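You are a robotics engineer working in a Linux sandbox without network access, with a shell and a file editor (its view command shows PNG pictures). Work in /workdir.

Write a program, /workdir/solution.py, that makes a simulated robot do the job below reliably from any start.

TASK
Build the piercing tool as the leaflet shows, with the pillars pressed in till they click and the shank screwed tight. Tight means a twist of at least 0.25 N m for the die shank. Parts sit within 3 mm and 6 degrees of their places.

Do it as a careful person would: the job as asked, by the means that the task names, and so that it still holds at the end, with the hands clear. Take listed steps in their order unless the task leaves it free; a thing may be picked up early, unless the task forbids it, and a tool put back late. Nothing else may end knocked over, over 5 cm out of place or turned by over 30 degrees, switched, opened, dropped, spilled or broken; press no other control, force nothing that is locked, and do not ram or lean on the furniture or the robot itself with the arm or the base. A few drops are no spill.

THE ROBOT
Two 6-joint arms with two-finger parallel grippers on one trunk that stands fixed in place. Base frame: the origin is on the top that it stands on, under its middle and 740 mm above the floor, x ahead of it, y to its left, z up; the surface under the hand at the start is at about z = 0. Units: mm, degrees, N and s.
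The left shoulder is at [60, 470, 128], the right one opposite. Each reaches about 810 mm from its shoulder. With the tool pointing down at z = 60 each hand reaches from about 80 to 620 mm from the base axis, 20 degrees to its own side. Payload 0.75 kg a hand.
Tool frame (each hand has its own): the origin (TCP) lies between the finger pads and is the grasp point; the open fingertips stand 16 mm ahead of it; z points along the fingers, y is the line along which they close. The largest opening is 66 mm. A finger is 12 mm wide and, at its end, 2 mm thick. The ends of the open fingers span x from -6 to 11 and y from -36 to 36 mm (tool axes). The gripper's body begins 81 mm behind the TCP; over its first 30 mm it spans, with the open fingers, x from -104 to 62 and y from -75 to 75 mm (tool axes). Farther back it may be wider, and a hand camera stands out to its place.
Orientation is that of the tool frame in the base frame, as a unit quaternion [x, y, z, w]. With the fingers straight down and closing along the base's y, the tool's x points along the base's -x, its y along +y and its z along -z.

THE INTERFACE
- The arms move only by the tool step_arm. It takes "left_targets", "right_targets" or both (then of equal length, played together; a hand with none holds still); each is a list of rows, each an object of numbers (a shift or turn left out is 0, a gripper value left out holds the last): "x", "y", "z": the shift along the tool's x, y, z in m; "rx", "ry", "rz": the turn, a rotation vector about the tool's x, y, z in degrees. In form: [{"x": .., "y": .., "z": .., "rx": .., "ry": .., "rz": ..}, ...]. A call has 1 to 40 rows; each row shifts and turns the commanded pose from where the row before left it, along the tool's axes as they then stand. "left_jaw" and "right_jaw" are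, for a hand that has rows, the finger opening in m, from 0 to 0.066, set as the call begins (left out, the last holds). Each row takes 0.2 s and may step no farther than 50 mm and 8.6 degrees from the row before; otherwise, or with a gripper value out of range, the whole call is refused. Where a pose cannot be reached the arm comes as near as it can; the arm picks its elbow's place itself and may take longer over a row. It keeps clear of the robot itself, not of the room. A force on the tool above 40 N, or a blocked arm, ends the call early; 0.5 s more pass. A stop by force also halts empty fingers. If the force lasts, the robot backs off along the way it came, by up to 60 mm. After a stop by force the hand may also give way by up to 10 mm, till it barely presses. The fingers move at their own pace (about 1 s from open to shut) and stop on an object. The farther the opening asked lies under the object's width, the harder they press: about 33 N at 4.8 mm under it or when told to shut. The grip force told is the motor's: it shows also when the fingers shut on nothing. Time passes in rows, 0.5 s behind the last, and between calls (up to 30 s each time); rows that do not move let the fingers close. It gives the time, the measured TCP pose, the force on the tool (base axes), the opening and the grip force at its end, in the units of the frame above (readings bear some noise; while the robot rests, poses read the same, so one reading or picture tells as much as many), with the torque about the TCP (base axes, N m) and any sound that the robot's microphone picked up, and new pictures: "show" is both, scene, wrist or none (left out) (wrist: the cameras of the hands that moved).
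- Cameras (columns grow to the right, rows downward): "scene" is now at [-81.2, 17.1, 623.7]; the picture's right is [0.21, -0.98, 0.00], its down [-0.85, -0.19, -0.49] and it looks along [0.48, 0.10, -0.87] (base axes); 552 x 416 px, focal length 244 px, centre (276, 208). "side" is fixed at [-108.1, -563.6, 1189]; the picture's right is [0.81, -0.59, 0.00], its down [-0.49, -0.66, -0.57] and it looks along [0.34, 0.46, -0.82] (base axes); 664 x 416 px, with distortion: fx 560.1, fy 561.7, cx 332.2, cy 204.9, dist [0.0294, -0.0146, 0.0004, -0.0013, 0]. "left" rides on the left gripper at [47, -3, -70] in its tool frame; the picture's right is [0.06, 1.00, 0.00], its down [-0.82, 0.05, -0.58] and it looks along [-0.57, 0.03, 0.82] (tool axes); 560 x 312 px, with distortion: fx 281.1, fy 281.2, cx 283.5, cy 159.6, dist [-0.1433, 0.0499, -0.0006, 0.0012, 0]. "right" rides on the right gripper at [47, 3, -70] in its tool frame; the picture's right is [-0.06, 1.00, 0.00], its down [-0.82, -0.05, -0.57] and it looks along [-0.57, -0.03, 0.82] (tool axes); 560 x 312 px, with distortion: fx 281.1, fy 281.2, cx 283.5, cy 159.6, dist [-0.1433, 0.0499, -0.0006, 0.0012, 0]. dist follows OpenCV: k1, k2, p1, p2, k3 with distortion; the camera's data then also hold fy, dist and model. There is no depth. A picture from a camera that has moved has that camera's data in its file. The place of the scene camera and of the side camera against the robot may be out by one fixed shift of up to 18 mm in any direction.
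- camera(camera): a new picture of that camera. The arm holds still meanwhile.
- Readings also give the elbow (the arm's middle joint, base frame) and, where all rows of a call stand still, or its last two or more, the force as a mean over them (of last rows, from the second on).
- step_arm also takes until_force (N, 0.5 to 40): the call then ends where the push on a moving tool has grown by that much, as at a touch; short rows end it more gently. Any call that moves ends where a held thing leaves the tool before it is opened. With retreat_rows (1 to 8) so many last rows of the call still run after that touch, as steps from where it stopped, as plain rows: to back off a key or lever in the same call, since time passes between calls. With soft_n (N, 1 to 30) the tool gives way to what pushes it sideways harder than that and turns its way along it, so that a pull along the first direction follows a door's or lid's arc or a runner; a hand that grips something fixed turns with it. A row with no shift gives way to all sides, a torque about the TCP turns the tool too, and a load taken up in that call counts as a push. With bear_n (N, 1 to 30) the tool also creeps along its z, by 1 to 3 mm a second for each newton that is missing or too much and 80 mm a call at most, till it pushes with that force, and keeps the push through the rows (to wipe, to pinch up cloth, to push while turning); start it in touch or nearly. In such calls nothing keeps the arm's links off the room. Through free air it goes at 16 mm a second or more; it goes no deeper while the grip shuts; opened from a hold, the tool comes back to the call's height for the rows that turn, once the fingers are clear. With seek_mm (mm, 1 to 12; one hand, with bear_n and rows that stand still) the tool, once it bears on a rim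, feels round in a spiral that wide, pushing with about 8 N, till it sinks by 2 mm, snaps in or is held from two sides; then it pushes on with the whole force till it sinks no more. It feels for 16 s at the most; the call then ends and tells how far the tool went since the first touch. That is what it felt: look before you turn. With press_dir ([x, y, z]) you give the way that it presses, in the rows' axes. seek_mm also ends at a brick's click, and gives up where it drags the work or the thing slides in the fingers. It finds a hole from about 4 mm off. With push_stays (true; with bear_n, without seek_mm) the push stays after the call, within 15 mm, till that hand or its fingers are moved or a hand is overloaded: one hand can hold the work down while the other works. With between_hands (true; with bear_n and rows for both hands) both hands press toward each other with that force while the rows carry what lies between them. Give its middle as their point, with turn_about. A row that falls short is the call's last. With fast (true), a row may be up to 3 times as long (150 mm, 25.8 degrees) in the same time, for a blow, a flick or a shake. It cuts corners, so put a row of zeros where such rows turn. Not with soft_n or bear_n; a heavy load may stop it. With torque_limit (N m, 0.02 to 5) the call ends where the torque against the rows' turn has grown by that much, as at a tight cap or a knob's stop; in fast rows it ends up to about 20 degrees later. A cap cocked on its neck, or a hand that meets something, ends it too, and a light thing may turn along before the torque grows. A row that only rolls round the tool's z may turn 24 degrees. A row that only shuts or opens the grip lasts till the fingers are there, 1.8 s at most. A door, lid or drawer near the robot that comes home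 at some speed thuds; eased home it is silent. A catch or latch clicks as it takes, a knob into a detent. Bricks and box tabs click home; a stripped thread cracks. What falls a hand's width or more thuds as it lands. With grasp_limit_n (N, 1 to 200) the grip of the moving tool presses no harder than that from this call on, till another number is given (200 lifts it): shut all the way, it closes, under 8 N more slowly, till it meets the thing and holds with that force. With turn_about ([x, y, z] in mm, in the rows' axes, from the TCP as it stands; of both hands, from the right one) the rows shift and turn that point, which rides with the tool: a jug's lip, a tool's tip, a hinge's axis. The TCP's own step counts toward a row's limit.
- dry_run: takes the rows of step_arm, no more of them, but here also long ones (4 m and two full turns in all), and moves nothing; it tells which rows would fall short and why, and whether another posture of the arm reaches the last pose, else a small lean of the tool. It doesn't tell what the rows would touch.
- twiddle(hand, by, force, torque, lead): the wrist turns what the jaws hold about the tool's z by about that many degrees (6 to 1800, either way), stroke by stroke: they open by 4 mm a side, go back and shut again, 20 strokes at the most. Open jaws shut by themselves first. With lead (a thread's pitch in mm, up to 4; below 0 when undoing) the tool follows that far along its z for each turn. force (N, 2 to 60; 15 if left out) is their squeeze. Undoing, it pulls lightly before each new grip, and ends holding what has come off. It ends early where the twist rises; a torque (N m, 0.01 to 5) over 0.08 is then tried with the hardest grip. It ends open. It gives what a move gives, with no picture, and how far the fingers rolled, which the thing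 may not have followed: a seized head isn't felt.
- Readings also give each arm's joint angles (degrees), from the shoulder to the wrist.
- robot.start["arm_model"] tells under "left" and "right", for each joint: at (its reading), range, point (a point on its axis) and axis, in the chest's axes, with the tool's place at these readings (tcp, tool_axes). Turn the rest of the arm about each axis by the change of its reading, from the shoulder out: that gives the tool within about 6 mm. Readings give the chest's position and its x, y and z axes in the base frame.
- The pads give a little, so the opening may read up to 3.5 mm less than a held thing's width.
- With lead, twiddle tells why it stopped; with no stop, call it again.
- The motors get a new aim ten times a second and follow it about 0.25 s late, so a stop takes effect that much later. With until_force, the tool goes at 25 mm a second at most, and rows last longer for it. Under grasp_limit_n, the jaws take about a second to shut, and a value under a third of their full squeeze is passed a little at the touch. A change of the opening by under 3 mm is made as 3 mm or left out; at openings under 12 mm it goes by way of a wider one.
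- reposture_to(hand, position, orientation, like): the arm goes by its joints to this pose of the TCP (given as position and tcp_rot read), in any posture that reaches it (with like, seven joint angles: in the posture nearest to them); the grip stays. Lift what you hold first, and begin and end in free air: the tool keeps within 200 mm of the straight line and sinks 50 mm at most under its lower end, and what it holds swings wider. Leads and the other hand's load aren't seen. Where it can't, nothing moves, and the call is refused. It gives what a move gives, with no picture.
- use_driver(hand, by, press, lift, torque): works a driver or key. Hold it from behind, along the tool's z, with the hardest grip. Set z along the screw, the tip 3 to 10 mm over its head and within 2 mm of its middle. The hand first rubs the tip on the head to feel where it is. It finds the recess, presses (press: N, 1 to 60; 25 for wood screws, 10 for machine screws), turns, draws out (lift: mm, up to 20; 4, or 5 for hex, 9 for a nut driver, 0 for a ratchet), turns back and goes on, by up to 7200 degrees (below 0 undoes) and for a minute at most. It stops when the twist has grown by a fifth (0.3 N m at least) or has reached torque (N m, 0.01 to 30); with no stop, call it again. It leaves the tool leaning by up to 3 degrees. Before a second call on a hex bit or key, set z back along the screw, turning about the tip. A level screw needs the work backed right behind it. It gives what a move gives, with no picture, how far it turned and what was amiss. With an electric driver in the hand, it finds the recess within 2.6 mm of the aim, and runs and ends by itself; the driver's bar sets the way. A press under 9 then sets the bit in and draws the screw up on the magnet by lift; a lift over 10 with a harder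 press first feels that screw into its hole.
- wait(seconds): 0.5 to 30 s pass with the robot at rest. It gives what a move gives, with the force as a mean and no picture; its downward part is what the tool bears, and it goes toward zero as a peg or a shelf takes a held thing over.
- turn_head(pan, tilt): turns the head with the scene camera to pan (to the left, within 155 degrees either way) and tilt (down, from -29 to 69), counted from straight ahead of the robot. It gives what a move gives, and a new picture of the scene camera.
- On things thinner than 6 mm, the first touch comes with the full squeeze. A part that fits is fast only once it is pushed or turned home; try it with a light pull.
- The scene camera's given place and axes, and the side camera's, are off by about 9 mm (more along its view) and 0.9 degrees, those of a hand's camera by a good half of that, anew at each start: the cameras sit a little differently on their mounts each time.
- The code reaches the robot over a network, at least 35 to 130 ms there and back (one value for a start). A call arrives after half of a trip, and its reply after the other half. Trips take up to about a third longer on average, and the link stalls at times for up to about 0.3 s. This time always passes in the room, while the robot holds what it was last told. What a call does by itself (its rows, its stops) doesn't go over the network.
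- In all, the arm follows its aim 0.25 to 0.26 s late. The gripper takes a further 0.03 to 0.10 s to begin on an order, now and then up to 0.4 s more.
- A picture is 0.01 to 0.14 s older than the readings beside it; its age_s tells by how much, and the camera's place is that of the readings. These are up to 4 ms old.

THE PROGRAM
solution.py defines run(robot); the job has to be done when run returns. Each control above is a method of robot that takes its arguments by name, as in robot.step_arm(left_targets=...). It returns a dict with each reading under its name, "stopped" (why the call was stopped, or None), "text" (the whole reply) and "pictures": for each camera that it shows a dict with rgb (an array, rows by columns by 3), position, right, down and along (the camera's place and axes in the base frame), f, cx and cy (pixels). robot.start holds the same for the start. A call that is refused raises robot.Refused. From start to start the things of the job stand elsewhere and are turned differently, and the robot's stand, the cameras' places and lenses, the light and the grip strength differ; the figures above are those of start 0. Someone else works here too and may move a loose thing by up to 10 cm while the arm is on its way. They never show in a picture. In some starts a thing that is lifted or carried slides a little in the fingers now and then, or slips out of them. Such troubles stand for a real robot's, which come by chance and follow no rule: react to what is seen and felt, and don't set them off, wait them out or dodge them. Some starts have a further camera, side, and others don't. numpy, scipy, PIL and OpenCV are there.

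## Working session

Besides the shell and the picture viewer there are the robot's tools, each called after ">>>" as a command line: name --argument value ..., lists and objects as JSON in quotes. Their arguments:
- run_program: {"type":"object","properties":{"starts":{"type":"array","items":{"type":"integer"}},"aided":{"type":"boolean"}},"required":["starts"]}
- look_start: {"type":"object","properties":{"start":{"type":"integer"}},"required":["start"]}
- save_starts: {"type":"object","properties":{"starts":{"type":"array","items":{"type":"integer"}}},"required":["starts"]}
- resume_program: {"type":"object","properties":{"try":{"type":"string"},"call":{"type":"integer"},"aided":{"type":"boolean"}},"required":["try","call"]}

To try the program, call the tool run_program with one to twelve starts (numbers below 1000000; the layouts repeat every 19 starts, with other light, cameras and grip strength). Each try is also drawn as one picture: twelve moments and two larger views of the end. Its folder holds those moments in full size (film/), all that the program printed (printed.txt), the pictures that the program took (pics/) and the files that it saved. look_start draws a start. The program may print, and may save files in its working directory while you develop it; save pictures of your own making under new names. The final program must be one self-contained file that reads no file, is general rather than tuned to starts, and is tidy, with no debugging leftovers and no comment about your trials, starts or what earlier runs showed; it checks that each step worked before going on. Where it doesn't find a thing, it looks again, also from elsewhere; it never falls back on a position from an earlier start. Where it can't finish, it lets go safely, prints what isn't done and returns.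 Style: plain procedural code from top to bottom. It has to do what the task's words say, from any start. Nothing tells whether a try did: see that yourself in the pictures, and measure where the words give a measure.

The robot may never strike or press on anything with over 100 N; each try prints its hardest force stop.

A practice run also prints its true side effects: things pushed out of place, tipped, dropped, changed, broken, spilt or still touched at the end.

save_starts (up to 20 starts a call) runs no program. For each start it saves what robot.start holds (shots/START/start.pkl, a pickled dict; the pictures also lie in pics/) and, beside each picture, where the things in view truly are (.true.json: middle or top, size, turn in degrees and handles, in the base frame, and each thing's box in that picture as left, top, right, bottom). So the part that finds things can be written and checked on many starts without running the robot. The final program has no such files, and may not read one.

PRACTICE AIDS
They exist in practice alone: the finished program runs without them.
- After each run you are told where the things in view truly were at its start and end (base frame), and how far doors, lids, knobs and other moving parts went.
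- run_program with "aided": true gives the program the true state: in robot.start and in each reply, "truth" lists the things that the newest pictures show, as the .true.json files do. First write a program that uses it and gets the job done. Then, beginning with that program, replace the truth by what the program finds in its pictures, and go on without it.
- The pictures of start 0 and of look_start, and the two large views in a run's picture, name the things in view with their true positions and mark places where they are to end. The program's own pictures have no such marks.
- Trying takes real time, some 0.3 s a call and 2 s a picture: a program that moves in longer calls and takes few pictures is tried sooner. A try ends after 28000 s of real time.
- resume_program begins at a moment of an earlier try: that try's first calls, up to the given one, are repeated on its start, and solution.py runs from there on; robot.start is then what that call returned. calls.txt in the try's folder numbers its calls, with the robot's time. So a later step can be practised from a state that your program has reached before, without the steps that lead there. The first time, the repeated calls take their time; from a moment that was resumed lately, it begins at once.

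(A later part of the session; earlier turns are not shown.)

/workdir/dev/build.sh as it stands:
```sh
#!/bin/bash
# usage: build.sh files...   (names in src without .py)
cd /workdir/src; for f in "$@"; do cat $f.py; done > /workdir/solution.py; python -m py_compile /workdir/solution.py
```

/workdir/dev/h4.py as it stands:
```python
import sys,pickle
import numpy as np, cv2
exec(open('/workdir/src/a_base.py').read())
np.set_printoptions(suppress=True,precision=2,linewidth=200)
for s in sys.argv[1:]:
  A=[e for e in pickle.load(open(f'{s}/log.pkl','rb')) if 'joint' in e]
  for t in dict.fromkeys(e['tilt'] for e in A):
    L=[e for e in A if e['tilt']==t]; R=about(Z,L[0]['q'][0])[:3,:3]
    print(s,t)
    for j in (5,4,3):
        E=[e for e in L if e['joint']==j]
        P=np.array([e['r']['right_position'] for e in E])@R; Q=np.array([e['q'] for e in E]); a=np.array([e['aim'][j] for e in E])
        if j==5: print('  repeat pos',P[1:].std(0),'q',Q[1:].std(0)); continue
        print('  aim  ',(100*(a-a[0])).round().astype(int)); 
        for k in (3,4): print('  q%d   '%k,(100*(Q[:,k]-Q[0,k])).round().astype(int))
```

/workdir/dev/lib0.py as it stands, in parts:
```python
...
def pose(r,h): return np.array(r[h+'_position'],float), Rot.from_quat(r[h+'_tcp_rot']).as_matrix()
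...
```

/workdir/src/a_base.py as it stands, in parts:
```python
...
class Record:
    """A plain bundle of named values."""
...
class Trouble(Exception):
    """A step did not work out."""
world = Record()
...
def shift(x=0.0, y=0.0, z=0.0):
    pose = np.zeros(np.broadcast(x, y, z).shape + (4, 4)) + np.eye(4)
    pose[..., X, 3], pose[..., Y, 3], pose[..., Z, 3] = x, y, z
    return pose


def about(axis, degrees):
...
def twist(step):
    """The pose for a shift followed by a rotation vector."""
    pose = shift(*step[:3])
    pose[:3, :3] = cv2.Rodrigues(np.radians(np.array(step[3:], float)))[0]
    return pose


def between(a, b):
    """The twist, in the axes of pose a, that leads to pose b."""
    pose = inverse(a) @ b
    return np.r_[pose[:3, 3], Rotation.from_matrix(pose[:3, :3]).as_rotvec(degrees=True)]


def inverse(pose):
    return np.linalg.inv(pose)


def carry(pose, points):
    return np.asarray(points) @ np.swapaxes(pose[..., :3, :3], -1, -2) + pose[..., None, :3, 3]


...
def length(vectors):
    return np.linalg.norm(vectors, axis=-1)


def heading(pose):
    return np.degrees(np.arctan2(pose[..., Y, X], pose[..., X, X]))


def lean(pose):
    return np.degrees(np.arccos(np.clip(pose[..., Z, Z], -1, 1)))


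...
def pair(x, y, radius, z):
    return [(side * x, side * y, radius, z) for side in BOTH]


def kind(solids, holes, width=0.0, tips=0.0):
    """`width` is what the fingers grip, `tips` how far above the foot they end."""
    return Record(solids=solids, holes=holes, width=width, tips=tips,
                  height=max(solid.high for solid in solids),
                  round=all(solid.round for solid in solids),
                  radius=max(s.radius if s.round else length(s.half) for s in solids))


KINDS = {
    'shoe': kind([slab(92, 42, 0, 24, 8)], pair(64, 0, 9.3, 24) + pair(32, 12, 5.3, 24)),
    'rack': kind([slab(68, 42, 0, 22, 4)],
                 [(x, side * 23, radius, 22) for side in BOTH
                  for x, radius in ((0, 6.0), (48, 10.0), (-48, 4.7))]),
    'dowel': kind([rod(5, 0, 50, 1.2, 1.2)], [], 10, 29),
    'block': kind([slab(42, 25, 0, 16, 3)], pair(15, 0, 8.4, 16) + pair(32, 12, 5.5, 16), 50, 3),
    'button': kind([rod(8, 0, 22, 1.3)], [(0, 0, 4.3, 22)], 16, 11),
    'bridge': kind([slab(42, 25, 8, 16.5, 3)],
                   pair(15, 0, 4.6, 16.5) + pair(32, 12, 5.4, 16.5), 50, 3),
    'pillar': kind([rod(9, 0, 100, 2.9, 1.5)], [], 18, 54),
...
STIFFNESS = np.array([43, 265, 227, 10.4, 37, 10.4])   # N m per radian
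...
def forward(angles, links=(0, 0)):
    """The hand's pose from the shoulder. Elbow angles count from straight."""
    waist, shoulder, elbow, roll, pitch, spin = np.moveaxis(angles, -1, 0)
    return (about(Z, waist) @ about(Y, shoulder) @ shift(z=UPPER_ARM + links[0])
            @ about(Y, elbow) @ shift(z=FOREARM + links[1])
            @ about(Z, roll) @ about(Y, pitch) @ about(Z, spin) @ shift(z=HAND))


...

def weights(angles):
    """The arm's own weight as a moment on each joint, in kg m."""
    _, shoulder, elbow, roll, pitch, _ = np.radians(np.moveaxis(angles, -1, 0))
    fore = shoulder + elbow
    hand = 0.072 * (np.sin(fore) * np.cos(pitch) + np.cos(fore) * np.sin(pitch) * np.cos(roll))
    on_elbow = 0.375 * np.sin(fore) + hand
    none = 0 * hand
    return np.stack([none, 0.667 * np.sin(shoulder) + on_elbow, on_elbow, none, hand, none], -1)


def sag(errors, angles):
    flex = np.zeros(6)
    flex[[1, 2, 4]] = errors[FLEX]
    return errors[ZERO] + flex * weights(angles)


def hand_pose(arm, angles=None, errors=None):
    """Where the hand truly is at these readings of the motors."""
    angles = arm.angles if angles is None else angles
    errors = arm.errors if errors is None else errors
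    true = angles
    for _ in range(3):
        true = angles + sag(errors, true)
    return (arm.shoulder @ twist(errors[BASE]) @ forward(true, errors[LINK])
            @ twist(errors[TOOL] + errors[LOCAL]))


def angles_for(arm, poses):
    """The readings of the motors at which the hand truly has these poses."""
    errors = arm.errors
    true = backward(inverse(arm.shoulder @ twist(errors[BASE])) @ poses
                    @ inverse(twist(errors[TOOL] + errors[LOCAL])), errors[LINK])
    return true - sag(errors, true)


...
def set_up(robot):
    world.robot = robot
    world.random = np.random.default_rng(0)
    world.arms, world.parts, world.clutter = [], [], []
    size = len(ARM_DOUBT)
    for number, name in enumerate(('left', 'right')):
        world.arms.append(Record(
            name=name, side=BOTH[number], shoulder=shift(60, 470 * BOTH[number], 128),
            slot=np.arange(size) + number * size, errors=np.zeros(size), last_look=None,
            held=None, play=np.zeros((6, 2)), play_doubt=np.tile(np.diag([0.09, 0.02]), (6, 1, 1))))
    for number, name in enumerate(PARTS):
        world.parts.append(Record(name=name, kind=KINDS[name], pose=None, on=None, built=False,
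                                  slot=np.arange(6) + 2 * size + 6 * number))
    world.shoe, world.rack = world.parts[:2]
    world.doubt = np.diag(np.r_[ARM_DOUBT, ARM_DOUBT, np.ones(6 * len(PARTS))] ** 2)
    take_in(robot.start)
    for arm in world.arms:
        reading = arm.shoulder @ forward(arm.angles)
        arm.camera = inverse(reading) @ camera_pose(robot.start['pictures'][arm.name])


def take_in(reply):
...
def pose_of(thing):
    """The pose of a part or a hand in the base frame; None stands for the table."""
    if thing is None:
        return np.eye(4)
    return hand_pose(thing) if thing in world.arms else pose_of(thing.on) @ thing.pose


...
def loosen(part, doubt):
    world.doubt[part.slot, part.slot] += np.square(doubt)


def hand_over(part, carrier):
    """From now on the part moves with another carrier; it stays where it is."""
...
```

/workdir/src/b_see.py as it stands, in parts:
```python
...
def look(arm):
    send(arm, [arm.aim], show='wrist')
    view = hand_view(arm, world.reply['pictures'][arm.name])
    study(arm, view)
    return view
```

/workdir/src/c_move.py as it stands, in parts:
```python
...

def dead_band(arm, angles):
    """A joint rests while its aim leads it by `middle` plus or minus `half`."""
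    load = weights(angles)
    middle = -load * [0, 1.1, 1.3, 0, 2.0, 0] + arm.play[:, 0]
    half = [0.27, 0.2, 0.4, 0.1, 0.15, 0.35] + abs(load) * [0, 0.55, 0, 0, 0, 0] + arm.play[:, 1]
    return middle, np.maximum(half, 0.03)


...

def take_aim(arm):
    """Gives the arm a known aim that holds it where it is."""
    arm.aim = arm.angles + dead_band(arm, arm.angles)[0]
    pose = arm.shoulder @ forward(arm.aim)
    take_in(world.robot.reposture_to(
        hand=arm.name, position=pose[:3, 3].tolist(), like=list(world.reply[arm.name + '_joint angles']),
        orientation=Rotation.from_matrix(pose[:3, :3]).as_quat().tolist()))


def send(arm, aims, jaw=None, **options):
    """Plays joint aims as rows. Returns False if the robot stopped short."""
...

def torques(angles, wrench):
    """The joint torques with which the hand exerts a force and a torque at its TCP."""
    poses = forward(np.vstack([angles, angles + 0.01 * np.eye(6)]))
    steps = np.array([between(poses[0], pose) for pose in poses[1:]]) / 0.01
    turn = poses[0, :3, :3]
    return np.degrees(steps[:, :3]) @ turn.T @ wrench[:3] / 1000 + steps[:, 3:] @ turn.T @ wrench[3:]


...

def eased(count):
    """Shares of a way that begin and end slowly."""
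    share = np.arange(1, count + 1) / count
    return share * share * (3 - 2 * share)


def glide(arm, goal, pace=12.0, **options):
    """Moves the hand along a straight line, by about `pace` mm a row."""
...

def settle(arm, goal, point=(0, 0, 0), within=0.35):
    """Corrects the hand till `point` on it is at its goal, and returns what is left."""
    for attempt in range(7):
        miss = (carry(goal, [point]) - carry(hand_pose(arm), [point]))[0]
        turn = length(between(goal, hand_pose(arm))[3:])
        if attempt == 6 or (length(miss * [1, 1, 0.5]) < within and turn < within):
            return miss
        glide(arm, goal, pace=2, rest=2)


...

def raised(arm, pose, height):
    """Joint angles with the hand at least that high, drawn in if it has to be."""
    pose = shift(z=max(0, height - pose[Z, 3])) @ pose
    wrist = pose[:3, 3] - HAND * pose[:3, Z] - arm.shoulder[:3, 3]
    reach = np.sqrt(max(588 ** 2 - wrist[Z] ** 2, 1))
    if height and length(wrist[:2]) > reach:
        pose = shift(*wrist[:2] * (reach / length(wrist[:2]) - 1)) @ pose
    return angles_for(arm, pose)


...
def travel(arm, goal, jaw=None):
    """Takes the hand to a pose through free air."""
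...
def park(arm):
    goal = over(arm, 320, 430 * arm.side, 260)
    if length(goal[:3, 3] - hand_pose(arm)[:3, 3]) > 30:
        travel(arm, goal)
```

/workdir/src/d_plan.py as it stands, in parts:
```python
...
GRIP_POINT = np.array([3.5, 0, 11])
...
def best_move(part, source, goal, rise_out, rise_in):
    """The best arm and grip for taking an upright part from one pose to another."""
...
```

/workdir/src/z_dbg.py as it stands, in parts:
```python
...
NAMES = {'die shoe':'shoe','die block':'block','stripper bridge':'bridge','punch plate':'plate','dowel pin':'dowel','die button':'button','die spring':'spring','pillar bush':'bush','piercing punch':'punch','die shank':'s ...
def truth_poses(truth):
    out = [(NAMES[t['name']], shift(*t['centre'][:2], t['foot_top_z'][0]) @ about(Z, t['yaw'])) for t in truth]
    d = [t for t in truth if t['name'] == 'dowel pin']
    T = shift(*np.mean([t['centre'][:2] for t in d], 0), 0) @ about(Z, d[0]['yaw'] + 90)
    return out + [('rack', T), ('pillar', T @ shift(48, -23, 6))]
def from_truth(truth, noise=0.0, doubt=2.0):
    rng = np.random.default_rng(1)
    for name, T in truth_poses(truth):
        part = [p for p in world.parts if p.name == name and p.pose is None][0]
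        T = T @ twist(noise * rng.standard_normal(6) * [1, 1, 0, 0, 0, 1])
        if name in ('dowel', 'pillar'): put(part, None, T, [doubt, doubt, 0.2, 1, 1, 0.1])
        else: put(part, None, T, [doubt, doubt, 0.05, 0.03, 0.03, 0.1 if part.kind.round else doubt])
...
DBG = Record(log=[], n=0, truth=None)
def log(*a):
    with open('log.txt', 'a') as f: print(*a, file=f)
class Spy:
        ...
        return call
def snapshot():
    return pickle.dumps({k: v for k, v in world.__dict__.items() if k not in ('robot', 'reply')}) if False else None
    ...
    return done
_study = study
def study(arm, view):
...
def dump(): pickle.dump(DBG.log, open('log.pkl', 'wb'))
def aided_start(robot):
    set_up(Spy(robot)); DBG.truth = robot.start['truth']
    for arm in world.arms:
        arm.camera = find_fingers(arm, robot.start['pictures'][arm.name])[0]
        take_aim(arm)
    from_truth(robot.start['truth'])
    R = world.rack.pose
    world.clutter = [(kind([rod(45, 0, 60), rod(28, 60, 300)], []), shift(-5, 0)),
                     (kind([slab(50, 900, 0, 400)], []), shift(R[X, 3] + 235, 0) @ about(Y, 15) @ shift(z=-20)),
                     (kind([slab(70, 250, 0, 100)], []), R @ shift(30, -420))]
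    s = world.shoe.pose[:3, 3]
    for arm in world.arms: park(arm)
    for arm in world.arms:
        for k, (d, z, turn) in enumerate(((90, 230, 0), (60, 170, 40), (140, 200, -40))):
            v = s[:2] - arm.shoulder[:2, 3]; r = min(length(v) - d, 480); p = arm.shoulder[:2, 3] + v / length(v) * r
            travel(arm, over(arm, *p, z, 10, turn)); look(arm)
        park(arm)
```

```bash
cd /workdir; python dev/h4.py runs/016*
```

```text
runs/016_start0 (0, 0)
  repeat pos [0.47 0.19 0.76] q [0.02 0.04 0.13 0.04 0.07 0.02]
  aim   [  0  12  24  36  48  36  24  12   0 -12 -24 -36 -48 -36 -24 -12   0  12  24  36  48]
  q3    [  0  -7  -7  -7  -7  -7 -15 -15 -15 -15 -29 -29 -29 -18 -18 -18 -18 -26   4   4   4]
  q4    [ 0 50 48 46 44 42 57 57 54 55 12 10  9  4  3  3  1 12 54 54 53]
  aim   [  0  12  24  36  48  36  24  12   0 -12 -24 -36 -48 -36 -24 -12   0  12  24  36  48]
  q3    [  0   0   0   0  48  48  48  48  -7  -7  -7  -7 -33 -37 -37 -37 -37  -4  -4  11  37]
  q4    [ 0 -2 -2 -4 34 34 34 32 11 11 12 11 42 39 44 39 41 20 18 27 38]
runs/016_start0 (15, 0)
  repeat pos [0.5  0.26 1.11] q [0.05 0.06 0.21 0.04 0.16 0.07]
  aim   [  0  12  24  36  48  36  24  12   0 -12 -24 -36 -48 -36 -24 -12   0  12  24  36  48]
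  q3    [  0 -10 -17 -17 -17 -12 -12 -12 -12 -12 -11 -11 -29 -29 -30 -29   0   0   0   0  -2]
  q4    [ 0 -7 39 39 37 48 46 47 44 44 13 11  1  1  2  0 40 40 40 40 40]
  aim   [  0  12  24  36  48  36  24  12   0 -12 -24 -36 -48 -36 -24 -12   0  12  24  36  48]
  q3    [  0  32  32  32  63  63  63  63  15  15  15  15 -26 -26 -45   2   1   9  22  22  47]
  q4    [  0  33  30  30  12  12  12  12  21  22  22  22  16  15   7 -14 -16  36  33  33  40]
runs/016_start0 (15, 10)
  repeat pos [0.31 0.11 0.61] q [0.02 0.05 0.09 0.04 0.09 0.12]
  aim   [  0  12  24  36  48  36  24  12   0 -12 -24 -36 -48 -36 -24 -12   0  12  24  36  48]
  q3    [  0 -10 -11  -8  -9  -9 -15 -40 -40 -41 -41 -41 -47 -40 -46 -41 -49 -49 -42 -25 -18]
  q4    [  0 -14 -18  21  19  19  34  -5  -5  -7  -6  -8 -88 -79 -60 -79 -25 -28 -17  22  33]
  aim   [  0  12  24  36  48  36  24  12   0 -12 -24 -36 -48 -36 -24 -12   0  12  24  36  48]
  q3    [  0   0  -1  -1  -1  -2  -2  -2   5   5  -2 -21 -21 -21 -21 -21 -20   5   5  18  17]
  q4    [  0  -2  -4  -4  -6 -11 -11 -13  -2  -2 -15  20  22  22  22  23  25  25  25  19  19]
runs/016_start0 (-12, 0)
  repeat pos [0.14 0.24 0.43] q [0.06 0.08 0.15 0.07 0.17 0.07]
  aim   [  0  12  24  36  48  36  24  12   0 -12 -24 -36 -48 -36 -24 -12   0  12  24  36  48]
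  q3    [  0   4  -7   3   3   3   0   3   6   0  -4  -1  -7 -11 -11  -8  -8  -8   3   3   3]
  q4    [  0  -3 -27  10   9   9  -6   5  17  -7 -14  -2 -23 -33 -35 -21 -22 -25   3   3   1]
  aim   [  0  12  24  36  48  36  24  12   0 -12 -24 -36 -48 -36 -24 -12   0  12  24  36  48]
  q3    [  0   8   8   8   8   8   8   8   8   8 -18 -28 -25 -28 -28 -28 -28  18  17  17  18]
  q4    [ 0 20 19 15 15 11  9  9  8  6 44 49 62 51 51 52 51 45 45 45 46]
runs/016_start1 (0, 0)
  repeat pos [0.24 0.09 0.76] q [0.02 0.07 0.12 0.06 0.12 0.03]
  aim   [  0  12  24  36  48  36  24  12   0 -12 -24 -36 -48 -36 -24 -12   0  12  24  36  48]
  q3    [ 0  4  4  0 19 19 19 15 15 11 11 18 18 18 18 18 18 18 19 19 19]
  q4    [  0   0  -5  -5  12  11  11  30  29 -16 -16 -34 -34 -33 -33 -33 -33 -36  -1  -1  -3]
  aim   [  0  12  24  36  48  36  24  12   0 -12 -24 -36 -48 -36 -24 -12   0  12  24  36  48]
  q3    [  0   0   0  44  44  44  52  52  52  52 -22 -33 -33 -33 -33 -33 -11 -11 -14  37  37]
  q4    [ 0 -3 -3 20 19 19 42 42 44 45 43 49 47 47 47 47 39 39 23 67 69]
runs/016_start1 (15, 0)
  repeat pos [0.4  0.1  0.62] q [0.03 0.04 0.11 0.05 0.09 0.11]
  aim   [  0  12  24  36  48  36  24  12   0 -12 -24 -36 -48 -36 -24 -12   0  12  24  36  48]
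  q3    [  0 -38 -38 -34 -33 -35 -35 -28 -28 -33  -2  -2 -25 -24 -42 -43 -29 -24 -24 -25 -26]
  q4    [  0   4   0  12   9   4   2   6   6  15  -8  -8 -31 -33 -47 -12 -18  -4  -6  32  31]
  aim   [  0  12  24  36  48  36  24  12   0 -12 -24 -36 -48 -36 -24 -12   0  12  24  36  48]
  q3    [  0   0  55  55  55  55  60  60  62   3  12 -23 -22 -23 -22 -11  -1   9   9   8  33]
  q4    [ 0  0 10  9  8  7 18 18 19 36 61 35 35 35 35 34 29 20 22 22 13]
runs/016_start1 (15, 10)
  repeat pos [0.79 0.37 0.62] q [0.05 0.13 0.23 0.09 0.15 0.22]
  aim   [  0  12  24  36  48  36  24  12   0 -12 -24 -36 -48 -36 -24 -12   0  12  24  36  48]
  q3    [ 0 -1  4 15 12  6  6  2  8  7 11 11 11 11 23 24 12  0  0 27 23]
  q4    [  0  -6 -12  -4 -21  -5  -6 -20  -8 -11 -25 -26 -23 -23 -30 -28 -24 -18 -20  23  43]
  aim   [  0  12  24  36  48  36  24  12   0 -12 -24 -36 -48 -36 -24 -12   0  12  24  36  48]
  q3    [  0   0  -1  -1  55  44  44  44  44 -11  -3  -3  -3  -3  -3  -3  -3  -4  -3  -4  -5]
  q4    [  0   0  -2  -5  -6  -3  -7  -7  -7 -23 -11 -11 -11 -13 -13 -13 -15 -15 -16 -16 -16]
runs/016_start1 (-12, 0)
  repeat pos [0.48 0.06 1.21] q [0.02 0.02 0.26 0.04 0.17 0.02]
  aim   [  0  12  24  36  48  36  24  12   0 -12 -24 -36 -48 -36 -24 -12   0  12  24  36  48]
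  q3    [  0   6   6 -22 -19 -19 -19 -19 -11 -11 -11  -8 -17 -10 -17 -14 -14 -14  -9  -9  -9]
  q4    [   0   -3   -8   11   21   17   14   11  -22  -27  -29  -31 -114  -91  -77  -65  -68  -49  -39  -39  -42]
  aim   [  0  12  24  36  48  36  24  12   0 -12 -24 -36 -48 -36 -24 -12   0  12  24  36  48]
  q3    [  0   3   3  39  39  39  39  27  23  23  23  12  -5  -8 -16 -16   6   6   6  27  27]
  q4    [ 0  7  6 47 47 47 47 52 40 39 39 44 23 51 69 72 63 61 64 53 53]
```

```bash
cd /workdir; python - <<'E'
import re
p='src/a_base.py'; s=open(p).read()
s=s.replace('''def kind(solids, holes, width=0.0, tips=0.0):
    """`width` is what the fingers grip, `tips` how far above the foot they end."""
    return Record(solids=solids, holes=holes, width=width, tips=tips,''','''def kind(solids, holes, width=0.0, tips=0.0, mass=0.0):
    """`width` is what the fingers grip, `tips` how far above the foot they end."""
    return Record(solids=solids, holes=holes, width=width, tips=tips, mass=mass,''')
s=s.replace("[], 10, 29)","[], 10, 29, 0.03)").replace("pair(32, 12, 5.5, 16), 50, 3)","pair(32, 12, 5.5, 16),\n                  50, 3, 0.45)")
s=s.replace("22)], 16, 11)","22)], 16, 11, 0.03)").replace("16.5), 50, 3)","16.5), 50, 3, 0.25)").replace("18, 54)","18, 54, 0.2)")
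s=s.replace("30, 16)","30, 16, 0.04)").replace("25, 7)","25, 7, 0.05)").replace("50, 2)","50, 2, 0.5)").replace("13, 22)","13, 31, 0.02)").replace("26, 18)","26, 18, 0.2)")
s=s.replace('''def weights(angles):
    """The arm's own weight as a moment on each joint, in kg m."""''','''def weights(angles, load=0.0):
    """The weight of the arm and its load as a moment on each joint, in kg m."""''')
s=s.replace("hand = 0.072 * (np.sin(fore) * np.cos(pitch) + np.cos(fore) * np.sin(pitch) * np.cos(roll))","hand = (0.072 + 0.21 * load) * (np.sin(fore) * np.cos(pitch)\n                                    + np.cos(fore) * np.sin(pitch) * np.cos(roll))")
s=s.replace("on_elbow = 0.375 * np.sin(fore) + hand","on_elbow = (0.375 + 0.3 * load) * np.sin(fore) + hand\n    on_shoulder = (0.667 + 0.306 * load) * np.sin(shoulder) + on_elbow")
s=s.replace("[none, 0.667 * np.sin(shoulder) + on_elbow, on_elbow","[none, on_shoulder, on_elbow")
s=s.replace("def sag(errors, angles):","def sag(errors, angles, load):").replace("flex * weights(angles)","flex * weights(angles, load)")
s=s.replace("sag(errors, true)","sag(errors, true, arm.load)")
s=s.replace("held=None, play=np.zeros((6, 2)), play_doubt=np.tile(np.diag([0.09, 0.02]), (6, 1, 1))))","held=None, load=0.0, play=np.zeros((6, 2)),\n            play_doubt=np.tile(np.diag([0.06, 0.01]), (6, 1, 1))))")
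open(p,'w').write(s)

p='src/c_move.py'; s=open(p).read()
a=s.index('def dead_band'); b=s.index('def take_aim')
s=s[:a]+'''def compliance(angles):
    """How many degrees each joint gives for each newton on the TCP, by base axis."""
    places = forward(np.vstack([angles, angles + 0.01 * np.eye(6)]))[:, :3, 3]
    levers = np.degrees(places[1:] - places[0]) / 0.01 / 1000
    return np.degrees(levers / STIFFNESS[:, None])


def dead_band(arm, angles):
    """A joint rests while its aim leads it by `middle` plus or minus `half`."""
    middle = (arm.play[:, 0] - weights(angles) * [0, 1.3, 1.3, 0, 2.0, 0]
              + compliance(angles)[:, Z] * 9.81 * arm.load)
    half = (arm.play[:, 1] + [0.26, 0.3, 0.3, 0.12, 0.08, 0.3]
            + abs(weights(angles, arm.load)) * [0, 0.55, 0, 0, 0, 0])
    return middle, np.maximum(half, 0.03)


def learn_dead_band(arm, miss, sides, way):
    """Corrects the dead band of each joint that slid by what it fell short of its goal."""
    drift = np.diag([0.015 + 0.1 * way, 0.004 + 0.01 * way]) ** 2
    for joint, scatter in enumerate([0.06, 0.09, 0.15, 0.18, 0.2, 0.2]):
        doubt = arm.play_doubt[joint] + drift
        if abs(sides[joint]) == 1:
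            slope = np.array([1, sides[joint]])
            gain = doubt @ slope / (slope @ doubt @ slope + scatter ** 2)
            arm.play[joint] += gain * np.clip(miss[joint], -0.8, 0.8)
            doubt = doubt - np.outer(gain, slope @ doubt)
        arm.play_doubt[joint] = doubt


'''+s[b:]
a=s.index('def torques'); b=s.index('def eased')
s=s[:a]+'''def drive(arm, path, jaw=None, rest=1, push=None):
    """Leads the joints through a path of readings, ahead of their friction.

    `push` is the downward force to add; with it the hand is taken to be in touch.
    """
    middle, half = dead_band(arm, arm.angles)
    sides = np.clip((arm.aim - arm.angles - middle - arm.pushing) / half, -1, 1)
    start, last, aims = arm.angles, arm.angles, []
    for angles in path:
        middle, half = dead_band(arm, angles)
        sides = np.clip(sides + (angles - last) / [0.03, 0.03, 0.04, 0.1, 0.1, 0.15], -1, 1)
        arm.pushing = -compliance(angles)[:, Z] * (push or 0)
        aims.append(angles + middle + half * sides + arm.pushing)
        last = angles
    done = send(arm, aims + aims[-1:] * rest, jaw)
    if done and push is None:
        learn_dead_band(arm, last - arm.angles, sides, min(1, length(last - start) / 20))
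    return done


def relax(arm, jaw=None, rows=2):
    """Takes all strain off the joints, so that the hand stays where it is."""
    arm.pushing = 0
    send(arm, [arm.angles + dead_band(arm, arm.angles)[0]] * rows, jaw)


'''+s[b:]
s=s.replace("    arm.aim = arm.angles + dead_band(arm, arm.angles)[0]\n","    arm.aim, arm.pushing = arm.angles + dead_band(arm, arm.angles)[0], 0\n")
a=s.index('def settle'); b=s.index('def raised')
s=s[:a]+'''def lenient(arm, goal, point):
    """The goal for `point` on the hand, without turns too small for the wrist to make."""
    turn = between(goal, hand_pose(arm))[3:]
    return goal @ shift(*point) @ twist(np.r_[0, 0, 0, np.clip(turn, -0.3, 0.3)]) @ shift(*-point)


def settle(arm, goal, point, within, tries=4):
    """Corrects the hand till `point` on it is level with its goal or right above it."""
    for _ in range(tries):
        miss = (carry(goal, [point]) - carry(hand_pose(arm), [point]))[0]
        if length(miss * [1, 1, within / 2]) < within and length(between(goal, hand_pose(arm))[3:]) < 1:
            return
        glide(arm, lenient(arm, goal, point), pace=3)


'''+s[b:]
open(p,'w').write(s)
E
cat > src/e_hands.py <<'E'


# ---------------------------------------------------------------- taking and fitting a part

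def pick(arm, part, grip):
    shape = part.kind
    travel(arm, pose_of(part) @ grip @ shift(z=shape.tips - shape.height - 14), min(66, shape.width + 18))
    look(arm)
    glide(arm, pose_of(part) @ grip @ shift(z=-6), 6)
    look(arm)
    glide(arm, lenient(arm, pose_of(part) @ grip, GRIP_POINT), 2)
    settle(arm, pose_of(part) @ grip, GRIP_POINT, 1.0)
    relax(arm, 0, 4)
    hand_over(part, arm)
    arm.held = part
    loosen(part, [0.7, 0.7, 0.3, 1, 1, 0.1 if shape.round else 1])


def lift(arm, rise):
    goal = shift(z=rise) @ hand_pose(arm)
    arm.load = arm.held.kind.mass
    glide(arm, goal, 5, push=0)
    look(arm)


def on_shoe(part):
    return inverse(pose_of(world.shoe)) @ pose_of(part)


def holding_at(part, place, height):
    """The hand's pose with the held part's foot at a height over a place on the shoe."""
    return pose_of(world.shoe) @ place @ shift(z=height) @ inverse(part.pose)


def wiggle(arm, part, goal, push):
    """Presses on toward the goal while the part sways in a narrowing cone about its foot."""
    start = hand_pose(arm)
    way = between(start, goal)
    poses = []
    for share in np.arange(1, 11) / 10:
        sway = 0.9 * np.sin(np.pi * share) * np.array([np.cos(11 * share), np.sin(11 * share), 0.7 * np.cos(16 * share)])
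        poses.append(start @ twist(way * share) @ part.pose @ twist(np.r_[0, 0, 0, sway]) @ inverse(part.pose))
    drive(arm, angles_for(arm, np.array(poses)), push=push)


def sink(arm, part, place, depth, most, stride=4.0):
    """Works the part down its guide with at most that force. Returns the height reached."""
    push = 0
    while True:
        foot = on_shoe(part)
        if foot[Z, 3] < depth + 1 or push > most:
            return foot[Z, 3]
        along = shift(*(foot[:2, 3] + np.clip(place[:2, 3] - foot[:2, 3], -0.3, 0.3))) @ about(Z, heading(place))
        way = min(stride if push == 0 else 2, foot[Z, 3] - depth + 0.5)
        goal = lenient(arm, holding_at(part, along, foot[Z, 3] - way), part.pose[:3, 3])
        if push:
            wiggle(arm, part, goal, push)
        else:
            glide(arm, goal, 3, push=0)
        gained = foot[Z, 3] - on_shoe(part)[Z, 3]
        push = 0 if gained > max(0.5 * way, 0.8 * push) else push + 2.5


HOPS = [(0, 0), (0, 0)] + [(reach * np.cos(angle), reach * np.sin(angle))
                           for reach, count in ((1.0, 5), (2.0, 7))
                           for angle in np.arange(count) * 4 * np.pi / count]


def thread(arm, part, place, mouth):
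    """Sets the part's foot into its guide; where it lands on the rim, it hops and tries again."""
    for hop in HOPS:
        for _ in range(2):
            glide(arm, holding_at(part, shift(*hop) @ place, mouth + 9), 4)
            look(arm)
            glide(arm, holding_at(part, shift(*hop) @ place, mouth + 4), 2)
            settle(arm, holding_at(part, shift(*hop) @ place, mouth + 4), part.pose[:3, 3], 0.7, 2)
            break
        goal = holding_at(part, shift(*hop) @ place, mouth - 2.5)
        glide(arm, lenient(arm, goal, part.pose[:3, 3]), 2, push=0)
        if sink(arm, part, place, mouth - 6, 5, 3) < mouth - 3.5:
            return
        glide(arm, shift(z=6) @ hand_pose(arm), 3, push=0)
    raise Trouble(f'the {part.name} does not go on')


def let_go(arm):
    part = arm.held
    hand_over(part, world.shoe)
    arm.held, arm.load = None, 0.0
    relax(arm, min(66, part.kind.width + 9), 4)
E
python - <<'E'
p='/workdir/src/z_dbg.py'; s=open(p).read()
a=s.index('def snapshot'); b=s.index('_study = study')
s=s[:a]+'''class _P(pickle.Pickler):
    def persistent_id(self, o): return 'R' if o is Record else None
class _U(pickle.Unpickler):
    def persistent_load(self, o): return Record
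def snapshot(tag=''):
    log('SNAP', DBG.n, tag)
    with open('snap%d.pkl' % DBG.n, 'wb') as f: _P(f).dump(({k: v for k, v in world.__dict__.items() if k not in ('robot', 'reply')}, DBG.n, DBG.truth, getattr(DBG, 'shoe', None)))
def restore(robot):
    import glob, os
    if robot.start['time'] == 0: return False
    for line in open('/workdir/dev/resume.txt'):
        d, n = line.split()
        t = [float(l.split()[1]) for l in open('/workdir/runs/%s/calls.txt' % d) if l.split()[0] == n][0]
        if abs(t - robot.start['time']) < 0.11: break
    else: raise RuntimeError('no snapshot')
    w, DBG.n, DBG.truth, DBG.shoe = _U(open('/workdir/runs/%s/snap%s.pkl' % (d, n), 'rb')).load()
    world.__dict__.update(w); world.robot = Spy(robot); take_in(robot.start)
    for p in world.parts: p.kind = KINDS[p.name]
    return True
def true_on_shoe(part):
    """true foot place on the shoe (x, y, z), tilt, yaw of the nearest thing of that name"""
    c = carry(pose_of(part), [(0, 0, part.kind.height / 2)])[0]
    T = [t for t in DBG.truth or [] if NAMES.get(t['name']) == part.name]
    if not T or getattr(DBG, 'shoe', None) is None: return '?'
    t = min(T, key=lambda t: length(np.array(t['centre']) - c))
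    if length(np.array(t['centre']) - c) > 25: return '?'
    S = inverse(DBG.shoe); e = carry(inverse(pose_of(world.shoe)), [c])[0]
    return 'true mid %s est mid %s foot %.1f tilt %.1f/%.1f' % (carry(S, [t['centre']])[0].round(1), e.round(1), t['foot_top_z'][0], t['tilt'], lean(pose_of(part))) + ('' if part.kind.round else ' yaw %.1f/%.1f' % ((t['yaw'] - heading(DBG.shoe) + 90) % 180 - 90, (heading(on_shoe(part)) + 90) % 180 - 90))
_drive = drive
def drive(arm, path, jaw=None, rest=1, push=None):
    a0 = arm.angles; done = _drive(arm, path, jaw, rest, push)
    T = hand_pose(arm); R = about(Z, arm.angles[0])[:3, :3]; miss = (T[:3, 3] - hand_pose(arm, path[-1])[:3, 3]) @ R
    DBG.log[-1].update(arm=arm.name, q0=a0, goal=path[-1], path=np.array(path), q=arm.angles, aim=arm.aim, push=push, load=arm.load, held=arm.held and arm.held.name)
    more = ''
    if arm.held and length(on_shoe(arm.held)[:2, 3]) < 80: more = 'foot %s %s' % (on_shoe(arm.held)[:3, 3].round(1), true_on_shoe(arm.held))
    log('  ', DBG.n, arm.name[0], 'n%d' % len(path), '' if more else T[:3, 3].round(0), 'miss', miss.round(1), 'F', (arm.force @ R).round(0), 'w', arm.opening, '' if push is None else 'push %.1f' % push, more)
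    return done
'''+s[b:]
s=s.replace("    from_truth(robot.start['truth'])\n","    from_truth(robot.start['truth'], 1.0, 3.0); DBG.shoe = [T for n, T in truth_poses(robot.start['truth']) if n == 'shoe'][0]\n")
open(p,'w').write(s)
E
cat > src/t1.py <<'E'
STEPS = [('dowel', 32, 12, 10, 24, 26), ('dowel', -32, -12, 10, 24, 26), ('block', 0, 0, 24, 60, 15),
         ('button', 15, 0, 24, 40, 15), ('button', -15, 0, 24, 40, 15), ('bridge', 0, 0, 40, 52, 15)]
def run(robot):
    try:
        if not restore(robot): aided_start(robot); world.step = 0
        while world.step < len(STEPS):
            snapshot(str(STEPS[world.step]))
            name, x, y, z, mouth, out = STEPS[world.step]
            DBG.tag = name
            low = max(z, {'button': 31}.get(name, 0))
            moves = [(best_move(p, pose_of(p), pose_of(world.shoe) @ shift(x, y, low), out, mouth + 14 - low), p) for p in world.parts if p.name == name and not p.built]
            m, part = min(moves, key=lambda a: a[0].cost)
            log('====', name, m.__dict__.get('tilt'), m.cost)
            arm = m.arm
            for other in world.arms:
                if other is not arm: park(other)
            pick(arm, part, m.grip); log('closed', arm.opening)
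            p0 = part.pose; lift(arm, out); log('lifted', between(p0, part.pose), arm.opening)
            place = shift(x, y) @ about(Z, m.turn)
            travel(arm, holding_at(part, place, mouth + 18)); look(arm)
            thread(arm, part, place, mouth)
            log('threaded')
            sink(arm, part, place, low, 10, 6)
            let_go(arm); loosen(part, [0.5, 0.5, 4, 1, 1, 0.3])
            glide(arm, hand_pose(arm) @ shift(z=-45), 8); look(arm)
            log('placed', on_shoe(part)[:3, 3], true_on_shoe(part)); part.built = True
            world.step += 1
        snapshot('end')
    finally:
        dump()
E
dev/build.sh a_base b_see c_move d_plan e_hands z_dbg t1
```

```text
(no output)
```

>>> run_program --starts '[0,1,2,4]' --aided true

```text
start 0: the program crashed; ended at 348 s after 187 calls; force stops 0; side effects: pd dowel0 is still touched; picture: runs/017_start0/film.png
truly, at the start (base frame, mm): die shoe middle [358.0, 71.0, 12.0], turned -94.0 degrees; die block middle [142.0, 210.0, 8.0], turned -36.0 degrees; stripper bridge middle [462.0, 282.0, 9.0], turned -111.0 degrees; punch plate middle [204.0, -118.0, 17.0], turned 91.0 degrees; dowel pin middle [354.0, -63.0, 31.0], turned -93.0 degrees; die button middle [375.0, 265.0, 11.0], turned -149.0 degrees; die spring middle [250.0, 112.0, 20.0], turned -110.0 degrees; pillar bush middle [469.0, -263.0, 12.0], turned 47.0 degrees; piercing punch middle [259.0, -99.0, 19.0], turned 97.0 degrees; dowel pin middle [352.0, -109.0, 31.0], turned -93.0 degrees; die button middle [402.0, -205.0, 11.0], turned -166.0 degrees; die spring middle [238.0, 202.0, 20.0], turned 84.0 degrees; pillar bush middle [483.0, 6.0, 12.0], turned 105.0 degrees; piercing punch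 middle [499.0, 104.0, 19.0], turned -38.0 degrees; die shank middle [228.0, 466.0, 21.0], turned -21.0 degrees; guide pillar middle [402.0, -65.0, 56.0], turned -93.0 degrees
truly, at the end (base frame, mm): die shoe middle [358.0, 71.0, 12.0], turned -95.0 degrees; die block middle [142.0, 210.0, 8.0], turned -36.0 degrees; stripper bridge middle [462.0, 282.0, 9.0], turned -111.0 degrees; punch plate middle [204.0, -118.0, 17.0], turned 91.0 degrees; dowel pin middle [346.0, 105.0, 54.0], turned -100.0 degrees; die button middle [375.0, 265.0, 11.0], turned -149.0 degrees; die spring middle [250.0, 112.0, 20.0], turned -110.0 degrees; pillar bush middle [469.0, -263.0, 12.0], turned 47.0 degrees; piercing punch middle [259.0, -99.0, 19.0], turned 97.0 degrees; dowel pin middle [367.0, 38.0, 35.0], turned -64.0 degrees; die button middle [402.0, -205.0, 11.0], turned -166.0 degrees; die spring middle [238.0, 202.0, 20.0], turned 84.0 degrees; pillar bush middle [483.0, 6.0, 12.0], turned 105.0 degrees; piercing punch middle [499.0, 104.0, 19.0], turned -38.0 degrees; die shank middle [228.0, 466.0, 21.0], turned -21.0 degrees; guide pillar middle [401.0, -65.0, 56.0], turned -93.0 degrees
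Traceback (most recent call last):
  File "solution.py", line 1137, in run
    thread(arm, part, place, mouth)
    ~~~~~~^^^^^^^^^^^^^^^^^^^^^^^^^
  File "solution.py", line 999, in thread
    raise Trouble(f'the {part.name} does not go on')
<run_path>.Trouble: the dowel does not go on

start 1: the program ran to its end; ended at 501 s after 261 calls; force stops 0; side effects: none; picture: runs/017_start1/film.png
truly, at the start (base frame, mm): die shoe middle [346.0, 1.0, 12.0], turned -88.0 degrees; die block middle [161.0, 123.0, 8.0], turned -164.0 degrees; stripper bridge middle [225.0, 262.0, 9.0], turned -165.0 degrees; punch plate middle [166.0, -123.0, 17.0], turned 11.0 degrees; dowel pin middle [423.0, -127.0, 31.0], turned -90.0 degrees; die button middle [517.0, 290.0, 11.0], turned -136.0 degrees; die spring middle [353.0, 234.0, 20.0], turned 152.0 degrees; pillar bush middle [492.0, -2.0, 12.0], turned 127.0 degrees; piercing punch middle [278.0, -115.0, 19.0], turned 3.0 degrees; dowel pin middle [423.0, -173.0, 31.0], turned -90.0 degrees; die button middle [322.0, 187.0, 11.0], turned -76.0 degrees; die spring middle [444.0, 284.0, 20.0], turned -63.0 degrees; pillar bush middle [339.0, -286.0, 12.0], turned 162.0 degrees; piercing punch middle [317.0, -199.0, 19.0], turned -150.0 degrees; die shank middle [263.0, 413.0, 21.0], turned -102.0 degrees; guide pillar middle [471.0, -127.0, 56.0], turned -90.0 degrees
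truly, at the end (base frame, mm): die shoe middle [346.0, 1.0, 12.0], turned -88.0 degrees; die block middle [346.0, 1.0, 32.0], turned 92.0 degrees; stripper bridge middle [346.0, 1.0, 51.0], turned 93.0 degrees; punch plate middle [166.0, -123.0, 17.0], turned 11.0 degrees; dowel pin middle [333.0, 33.0, 35.0], turned -54.0 degrees; die button middle [345.0, 16.0, 35.0], turned -150.0 degrees; die spring middle [353.0, 234.0, 20.0], turned 152.0 degrees; pillar bush middle [492.0, -2.0, 12.0], turned 127.0 degrees; piercing punch middle [278.0, -115.0, 19.0], turned 3.0 degrees; dowel pin middle [359.0, -30.0, 35.0], turned -54.0 degrees; die button middle [347.0, -15.0, 42.0], turned -102.0 degrees; die spring middle [444.0, 284.0, 20.0], turned -63.0 degrees; pillar bush middle [339.0, -286.0, 12.0], turned 162.0 degrees; piercing punch middle [317.0, -199.0, 19.0], turned -150.0 degrees; die shank middle [263.0, 413.0, 21.0], turned -102.0 degrees; guide pillar middle [471.0, -127.0, 56.0], turned -90.0 degrees

start 2: the program ran to its end; ended at 405 s after 204 calls; force stops 0; side effects: none; picture: runs/017_start2/film.png
truly, at the start (base frame, mm): die shoe middle [352.0, 24.0, 12.0], turned -88.0 degrees; die block middle [490.0, 417.0, 8.0], turned -34.0 degrees; stripper bridge middle [449.0, 169.0, 9.0], turned 179.0 degrees; punch plate middle [283.0, 228.0, 17.0], turned -91.0 degrees; dowel pin middle [449.0, -132.0, 31.0], turned -89.0 degrees; die button middle [430.0, 5.0, 11.0], turned 126.0 degrees; die spring middle [239.0, 15.0, 20.0], turned -92.0 degrees; pillar bush middle [444.0, 67.0, 12.0], turned -59.0 degrees; piercing punch middle [438.0, -252.0, 19.0], turned 36.0 degrees; dowel pin middle [449.0, -178.0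, 31.0], turned -89.0 degrees; die button middle [493.0, -11.0, 11.0], turned -33.0 degrees; die spring middle [389.0, 344.0, 20.0], turned 3.0 degrees; pillar bush middle [169.0, -13.0, 12.0], turned 168.0 degrees; piercing punch middle [343.0, -215.0, 19.0], turned 69.0 degrees; die shank middle [360.0, 229.0, 21.0], turned 107.0 degrees; guide pillar middle [497.0, -132.0, 56.0], turned -89.0 degrees
truly, at the end (base frame, mm): die shoe middle [352.0, 24.0, 12.0], turned -88.0 degrees; die block middle [351.0, 24.0, 32.0], turned -88.0 degrees; stripper bridge middle [460.0, 232.0, 9.0], turned 158.0 degrees; punch plate middle [283.0, 228.0, 17.0], turned -91.0 degrees; dowel pin middle [338.0, 56.0, 35.0], turned -55.0 degrees; die button middle [352.0, 9.0, 35.0], turned 137.0 degrees; die spring middle [239.0, 15.0, 20.0], turned -92.0 degrees; pillar bush middle [444.0, 67.0, 12.0], turned -59.0 degrees; piercing punch middle [438.0, -252.0, 19.0], turned 36.0 degrees; dowel pin middle [364.0, -7.0, 35.0], turned -32.0 degrees; die button middle [350.0, 38.0, 42.0], turned 18.0 degrees; die spring middle [389.0, 344.0, 20.0], turned 3.0 degrees; pillar bush middle [169.0, -13.0, 12.0], turned 168.0 degrees; piercing punch middle [343.0, -215.0, 19.0], turned 69.0 degrees; die shank middle [360.0, 229.0, 21.0], turned 107.0 degrees; guide pillar middle [497.0, -132.0, 56.0], turned -89.0 degrees

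start 4: the program crashed; ended at 332 s after 175 calls; force stops 0; side effects: pd dowel0 is still touched; picture: runs/017_start4/film.png
truly, at the start (base frame, mm): die shoe middle [359.0, 74.0, 12.0], turned -92.0 degrees; die block middle [215.0, 290.0, 8.0], turned -34.0 degrees; stripper bridge middle [398.0, 355.0, 9.0], turned -43.0 degrees; punch plate middle [152.0, 24.0, 17.0], turned 161.0 degrees; dowel pin middle [385.0, -84.0, 31.0], turned -98.0 degrees; die button middle [151.0, 103.0, 11.0], turned -36.0 degrees; die spring middle [417.0, 225.0, 20.0], turned -20.0 degrees; pillar bush middle [487.0, -4.0, 12.0], turned -126.0 degrees; piercing punch middle [354.0, 282.0, 19.0], turned -83.0 degrees; dowel pin middle [379.0, -130.0, 31.0], turned -98.0 degrees; die button middle [438.0, 68.0, 11.0], turned 71.0 degrees; die spring middle [485.0, 62.0, 20.0], turned 160.0 degrees; pillar bush middle [270.0, -218.0, 12.0], turned -71.0 degrees; piercing punch middle [195.0, -78.0, 19.0], turned 178.0 degrees; die shank middle [373.0, 450.0, 21.0], turned 163.0 degrees; guide pillar middle [432.0, -90.0, 56.0], turned -98.0 degrees
truly, at the end (base frame, mm): die shoe middle [359.0, 74.0, 12.0], turned -92.0 degrees; die block middle [215.0, 290.0, 8.0], turned -34.0 degrees; stripper bridge middle [398.0, 355.0, 9.0], turned -43.0 degrees; punch plate middle [152.0, 24.0, 17.0], turned 161.0 degrees; dowel pin middle [347.0, 108.0, 46.0], turned -82.0 degrees; die button middle [151.0, 103.0, 11.0], turned -36.0 degrees; die spring middle [417.0, 225.0, 20.0], turned -20.0 degrees; pillar bush middle [487.0, -4.0, 12.0], turned -126.0 degrees; piercing punch middle [354.0, 282.0, 19.0], turned -83.0 degrees; dowel pin middle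 [370.0, 42.0, 35.0], turned -62.0 degrees; die button middle [438.0, 68.0, 11.0], turned 71.0 degrees; die spring middle [485.0, 62.0, 20.0], turned 160.0 degrees; pillar bush middle [270.0, -218.0, 12.0], turned -71.0 degrees; piercing punch middle [195.0, -78.0, 19.0], turned 178.0 degrees; die shank middle [373.0, 450.0, 21.0], turned 163.0 degrees; guide pillar middle [432.0, -90.0, 56.0], turned -98.0 degrees
Traceback (most recent call last):
  File "solution.py", line 1137, in run
    thread(arm, part, place, mouth)
    ~~~~~~^^^^^^^^^^^^^^^^^^^^^^^^^
  File "solution.py", line 999, in thread
    raise Trouble(f'the {part.name} does not go on')
<run_path>.Trouble: the dowel does not go on
```

```bash
cd /workdir; grep -h -E "====|placed|threaded|lifted|!" runs/017*/log.txt | cut -c1-200
```

```text
==== dowel 8 0.7742065736610295
lifted [-0.15  0.24  0.03 -0.2   0.57 -0.01] 8.8
threaded
placed [31.68 11.81 10.7 ] true mid [32.3 11.3 35. ] est mid [31.9 11.7 35.7] foot 10.0 tilt 0.0/0.5
==== dowel 16 1.46441555508154
lifted [ 0.34 -0.19 -0.02  0.46 -0.01 -0.02] 8.4
==== dowel 0 0.5979374020144635
lifted [ 0.06  0.34 -0.05  0.47 -0.18 -0.  ] 8.7
threaded
placed [32.36 12.23 10.66] true mid [31.4 11.9 35. ] est mid [32.4 12.1 35.7] foot 10.0 tilt 0.0/0.4
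==== dowel 8 0.7465104919345502
lifted [-0.14  0.3   0.04  0.14 -0.02  0.  ] 8.7
threaded
placed [-31.75 -11.65  10.23] true mid [-32.4 -11.9  35. ] est mid [-31.9 -11.8  35.2] foot 10.0 tilt 0.0/0.5
==== block 0 2.5211622887147915
lifted [ 0.2   0.5   0.16 -0.01 -0.31  0.08] 49.6
threaded
placed [ 0.97  0.26 23.85] true mid [ 0.  1. 32.] est mid [ 1.   0.2 31.8] foot 24.0 tilt 0.0/0.5 yaw 0.0/0.0
==== button 0 1.9518070275654495
lifted [ 0.56 -0.23  0.04 -0.27 -0.16 -0.01] 14.5
threaded
placed [15.74  0.55 32.55] true mid [15.   0.5 43. ] est mid [15.7  0.7 43.6] foot 31.0 tilt 4.0/0.9
==== button 0 1.9139455328043027
lifted [-0.47 -0.18  0.04  0.6  -0.56  0.01] 14.8
threaded
placed [-15.3   -0.58  25.78] true mid [-16.1  -1.4  35. ] est mid [-15.5  -0.6  36.8] foot 24.0 tilt 0.0/0.9
==== bridge 0 2.0150780020536003
lifted [ 0.53 -0.02  0.33 -0.09  0.4  -0.13] 49.6
threaded
placed [ 0.03  0.03 44.84] true mid [ 0.  0. 51.] est mid [-0.2  0.2 53.1] foot 40.0 tilt 4.0/1.8 yaw 1.0/0.2
==== dowel 0 0.5828384200516447
lifted [-0.54 -0.02 -0.02  0.04 -0.65  0.02] 8.7
threaded
placed [32.26 12.27 11.08] true mid [31.4 10.9 35. ] est mid [32.1 11.9 36.1] foot 10.0 tilt 0.0/0.8
==== dowel 8 0.8914665500802638
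lifted [-0.44  0.18  0.15 -0.3   0.23 -0.01] 8.7
threaded
placed [-31.4  -12.35  10.43] true mid [-32.5 -12.9  35. ] est mid [-31.5 -12.4  35.4] foot 10.0 tilt 0.0/0.2
==== block 0 2.1151863491732383
lifted [ 0.45 -0.57 -0.46 -0.11  0.   -0.01] 49.8
threaded
placed [-0.31 -0.65 23.8 ] true mid [-1. -1. 32.] est mid [-0.3 -0.7 31.8] foot 24.0 tilt 0.0/0.6 yaw 0.0/0.0
==== button 8 1.966409676983262
lifted [ 0.19 -0.89 -0.14  0.05  0.18 -0.01] 15.0
threaded
placed [14.54 -0.3  24.3 ] true mid [14.  -1.5 35. ] est mid [14.4 -0.4 35.3] foot 24.0 tilt 0.0/1.1
==== button 16 2.9555877222873024
lifted [-1.35  0.9   0.05  0.   -0.45  0.01] 14.6
threaded
placed [-12.7   -1.12  31.9 ] true mid [-14.1  -1.5  42. ] est mid [-12.8  -1.3  42.9] foot 31.0 tilt 1.0/1.2
==== bridge 0 1.8324854533153117
lifted [-0.   -0.02  0.01 -0.   -0.    0.  ] 0.0
threaded
placed [-0.61 -0.25 25.57] ?
==== dowel 8 1.1883208717001734
lifted [ 0.25  0.99  0.03  0.04  0.17 -0.  ] 8.5
threaded
placed [32.13 12.12 10.76] true mid [31.6 12.1 35. ] est mid [32.2 12.1 35.8] foot 10.0 tilt 0.0/0.2
==== dowel 24 2.710138492711638
lifted [ 0.16 -0.14  0.05  0.26  0.23 -0.01] 8.5
```

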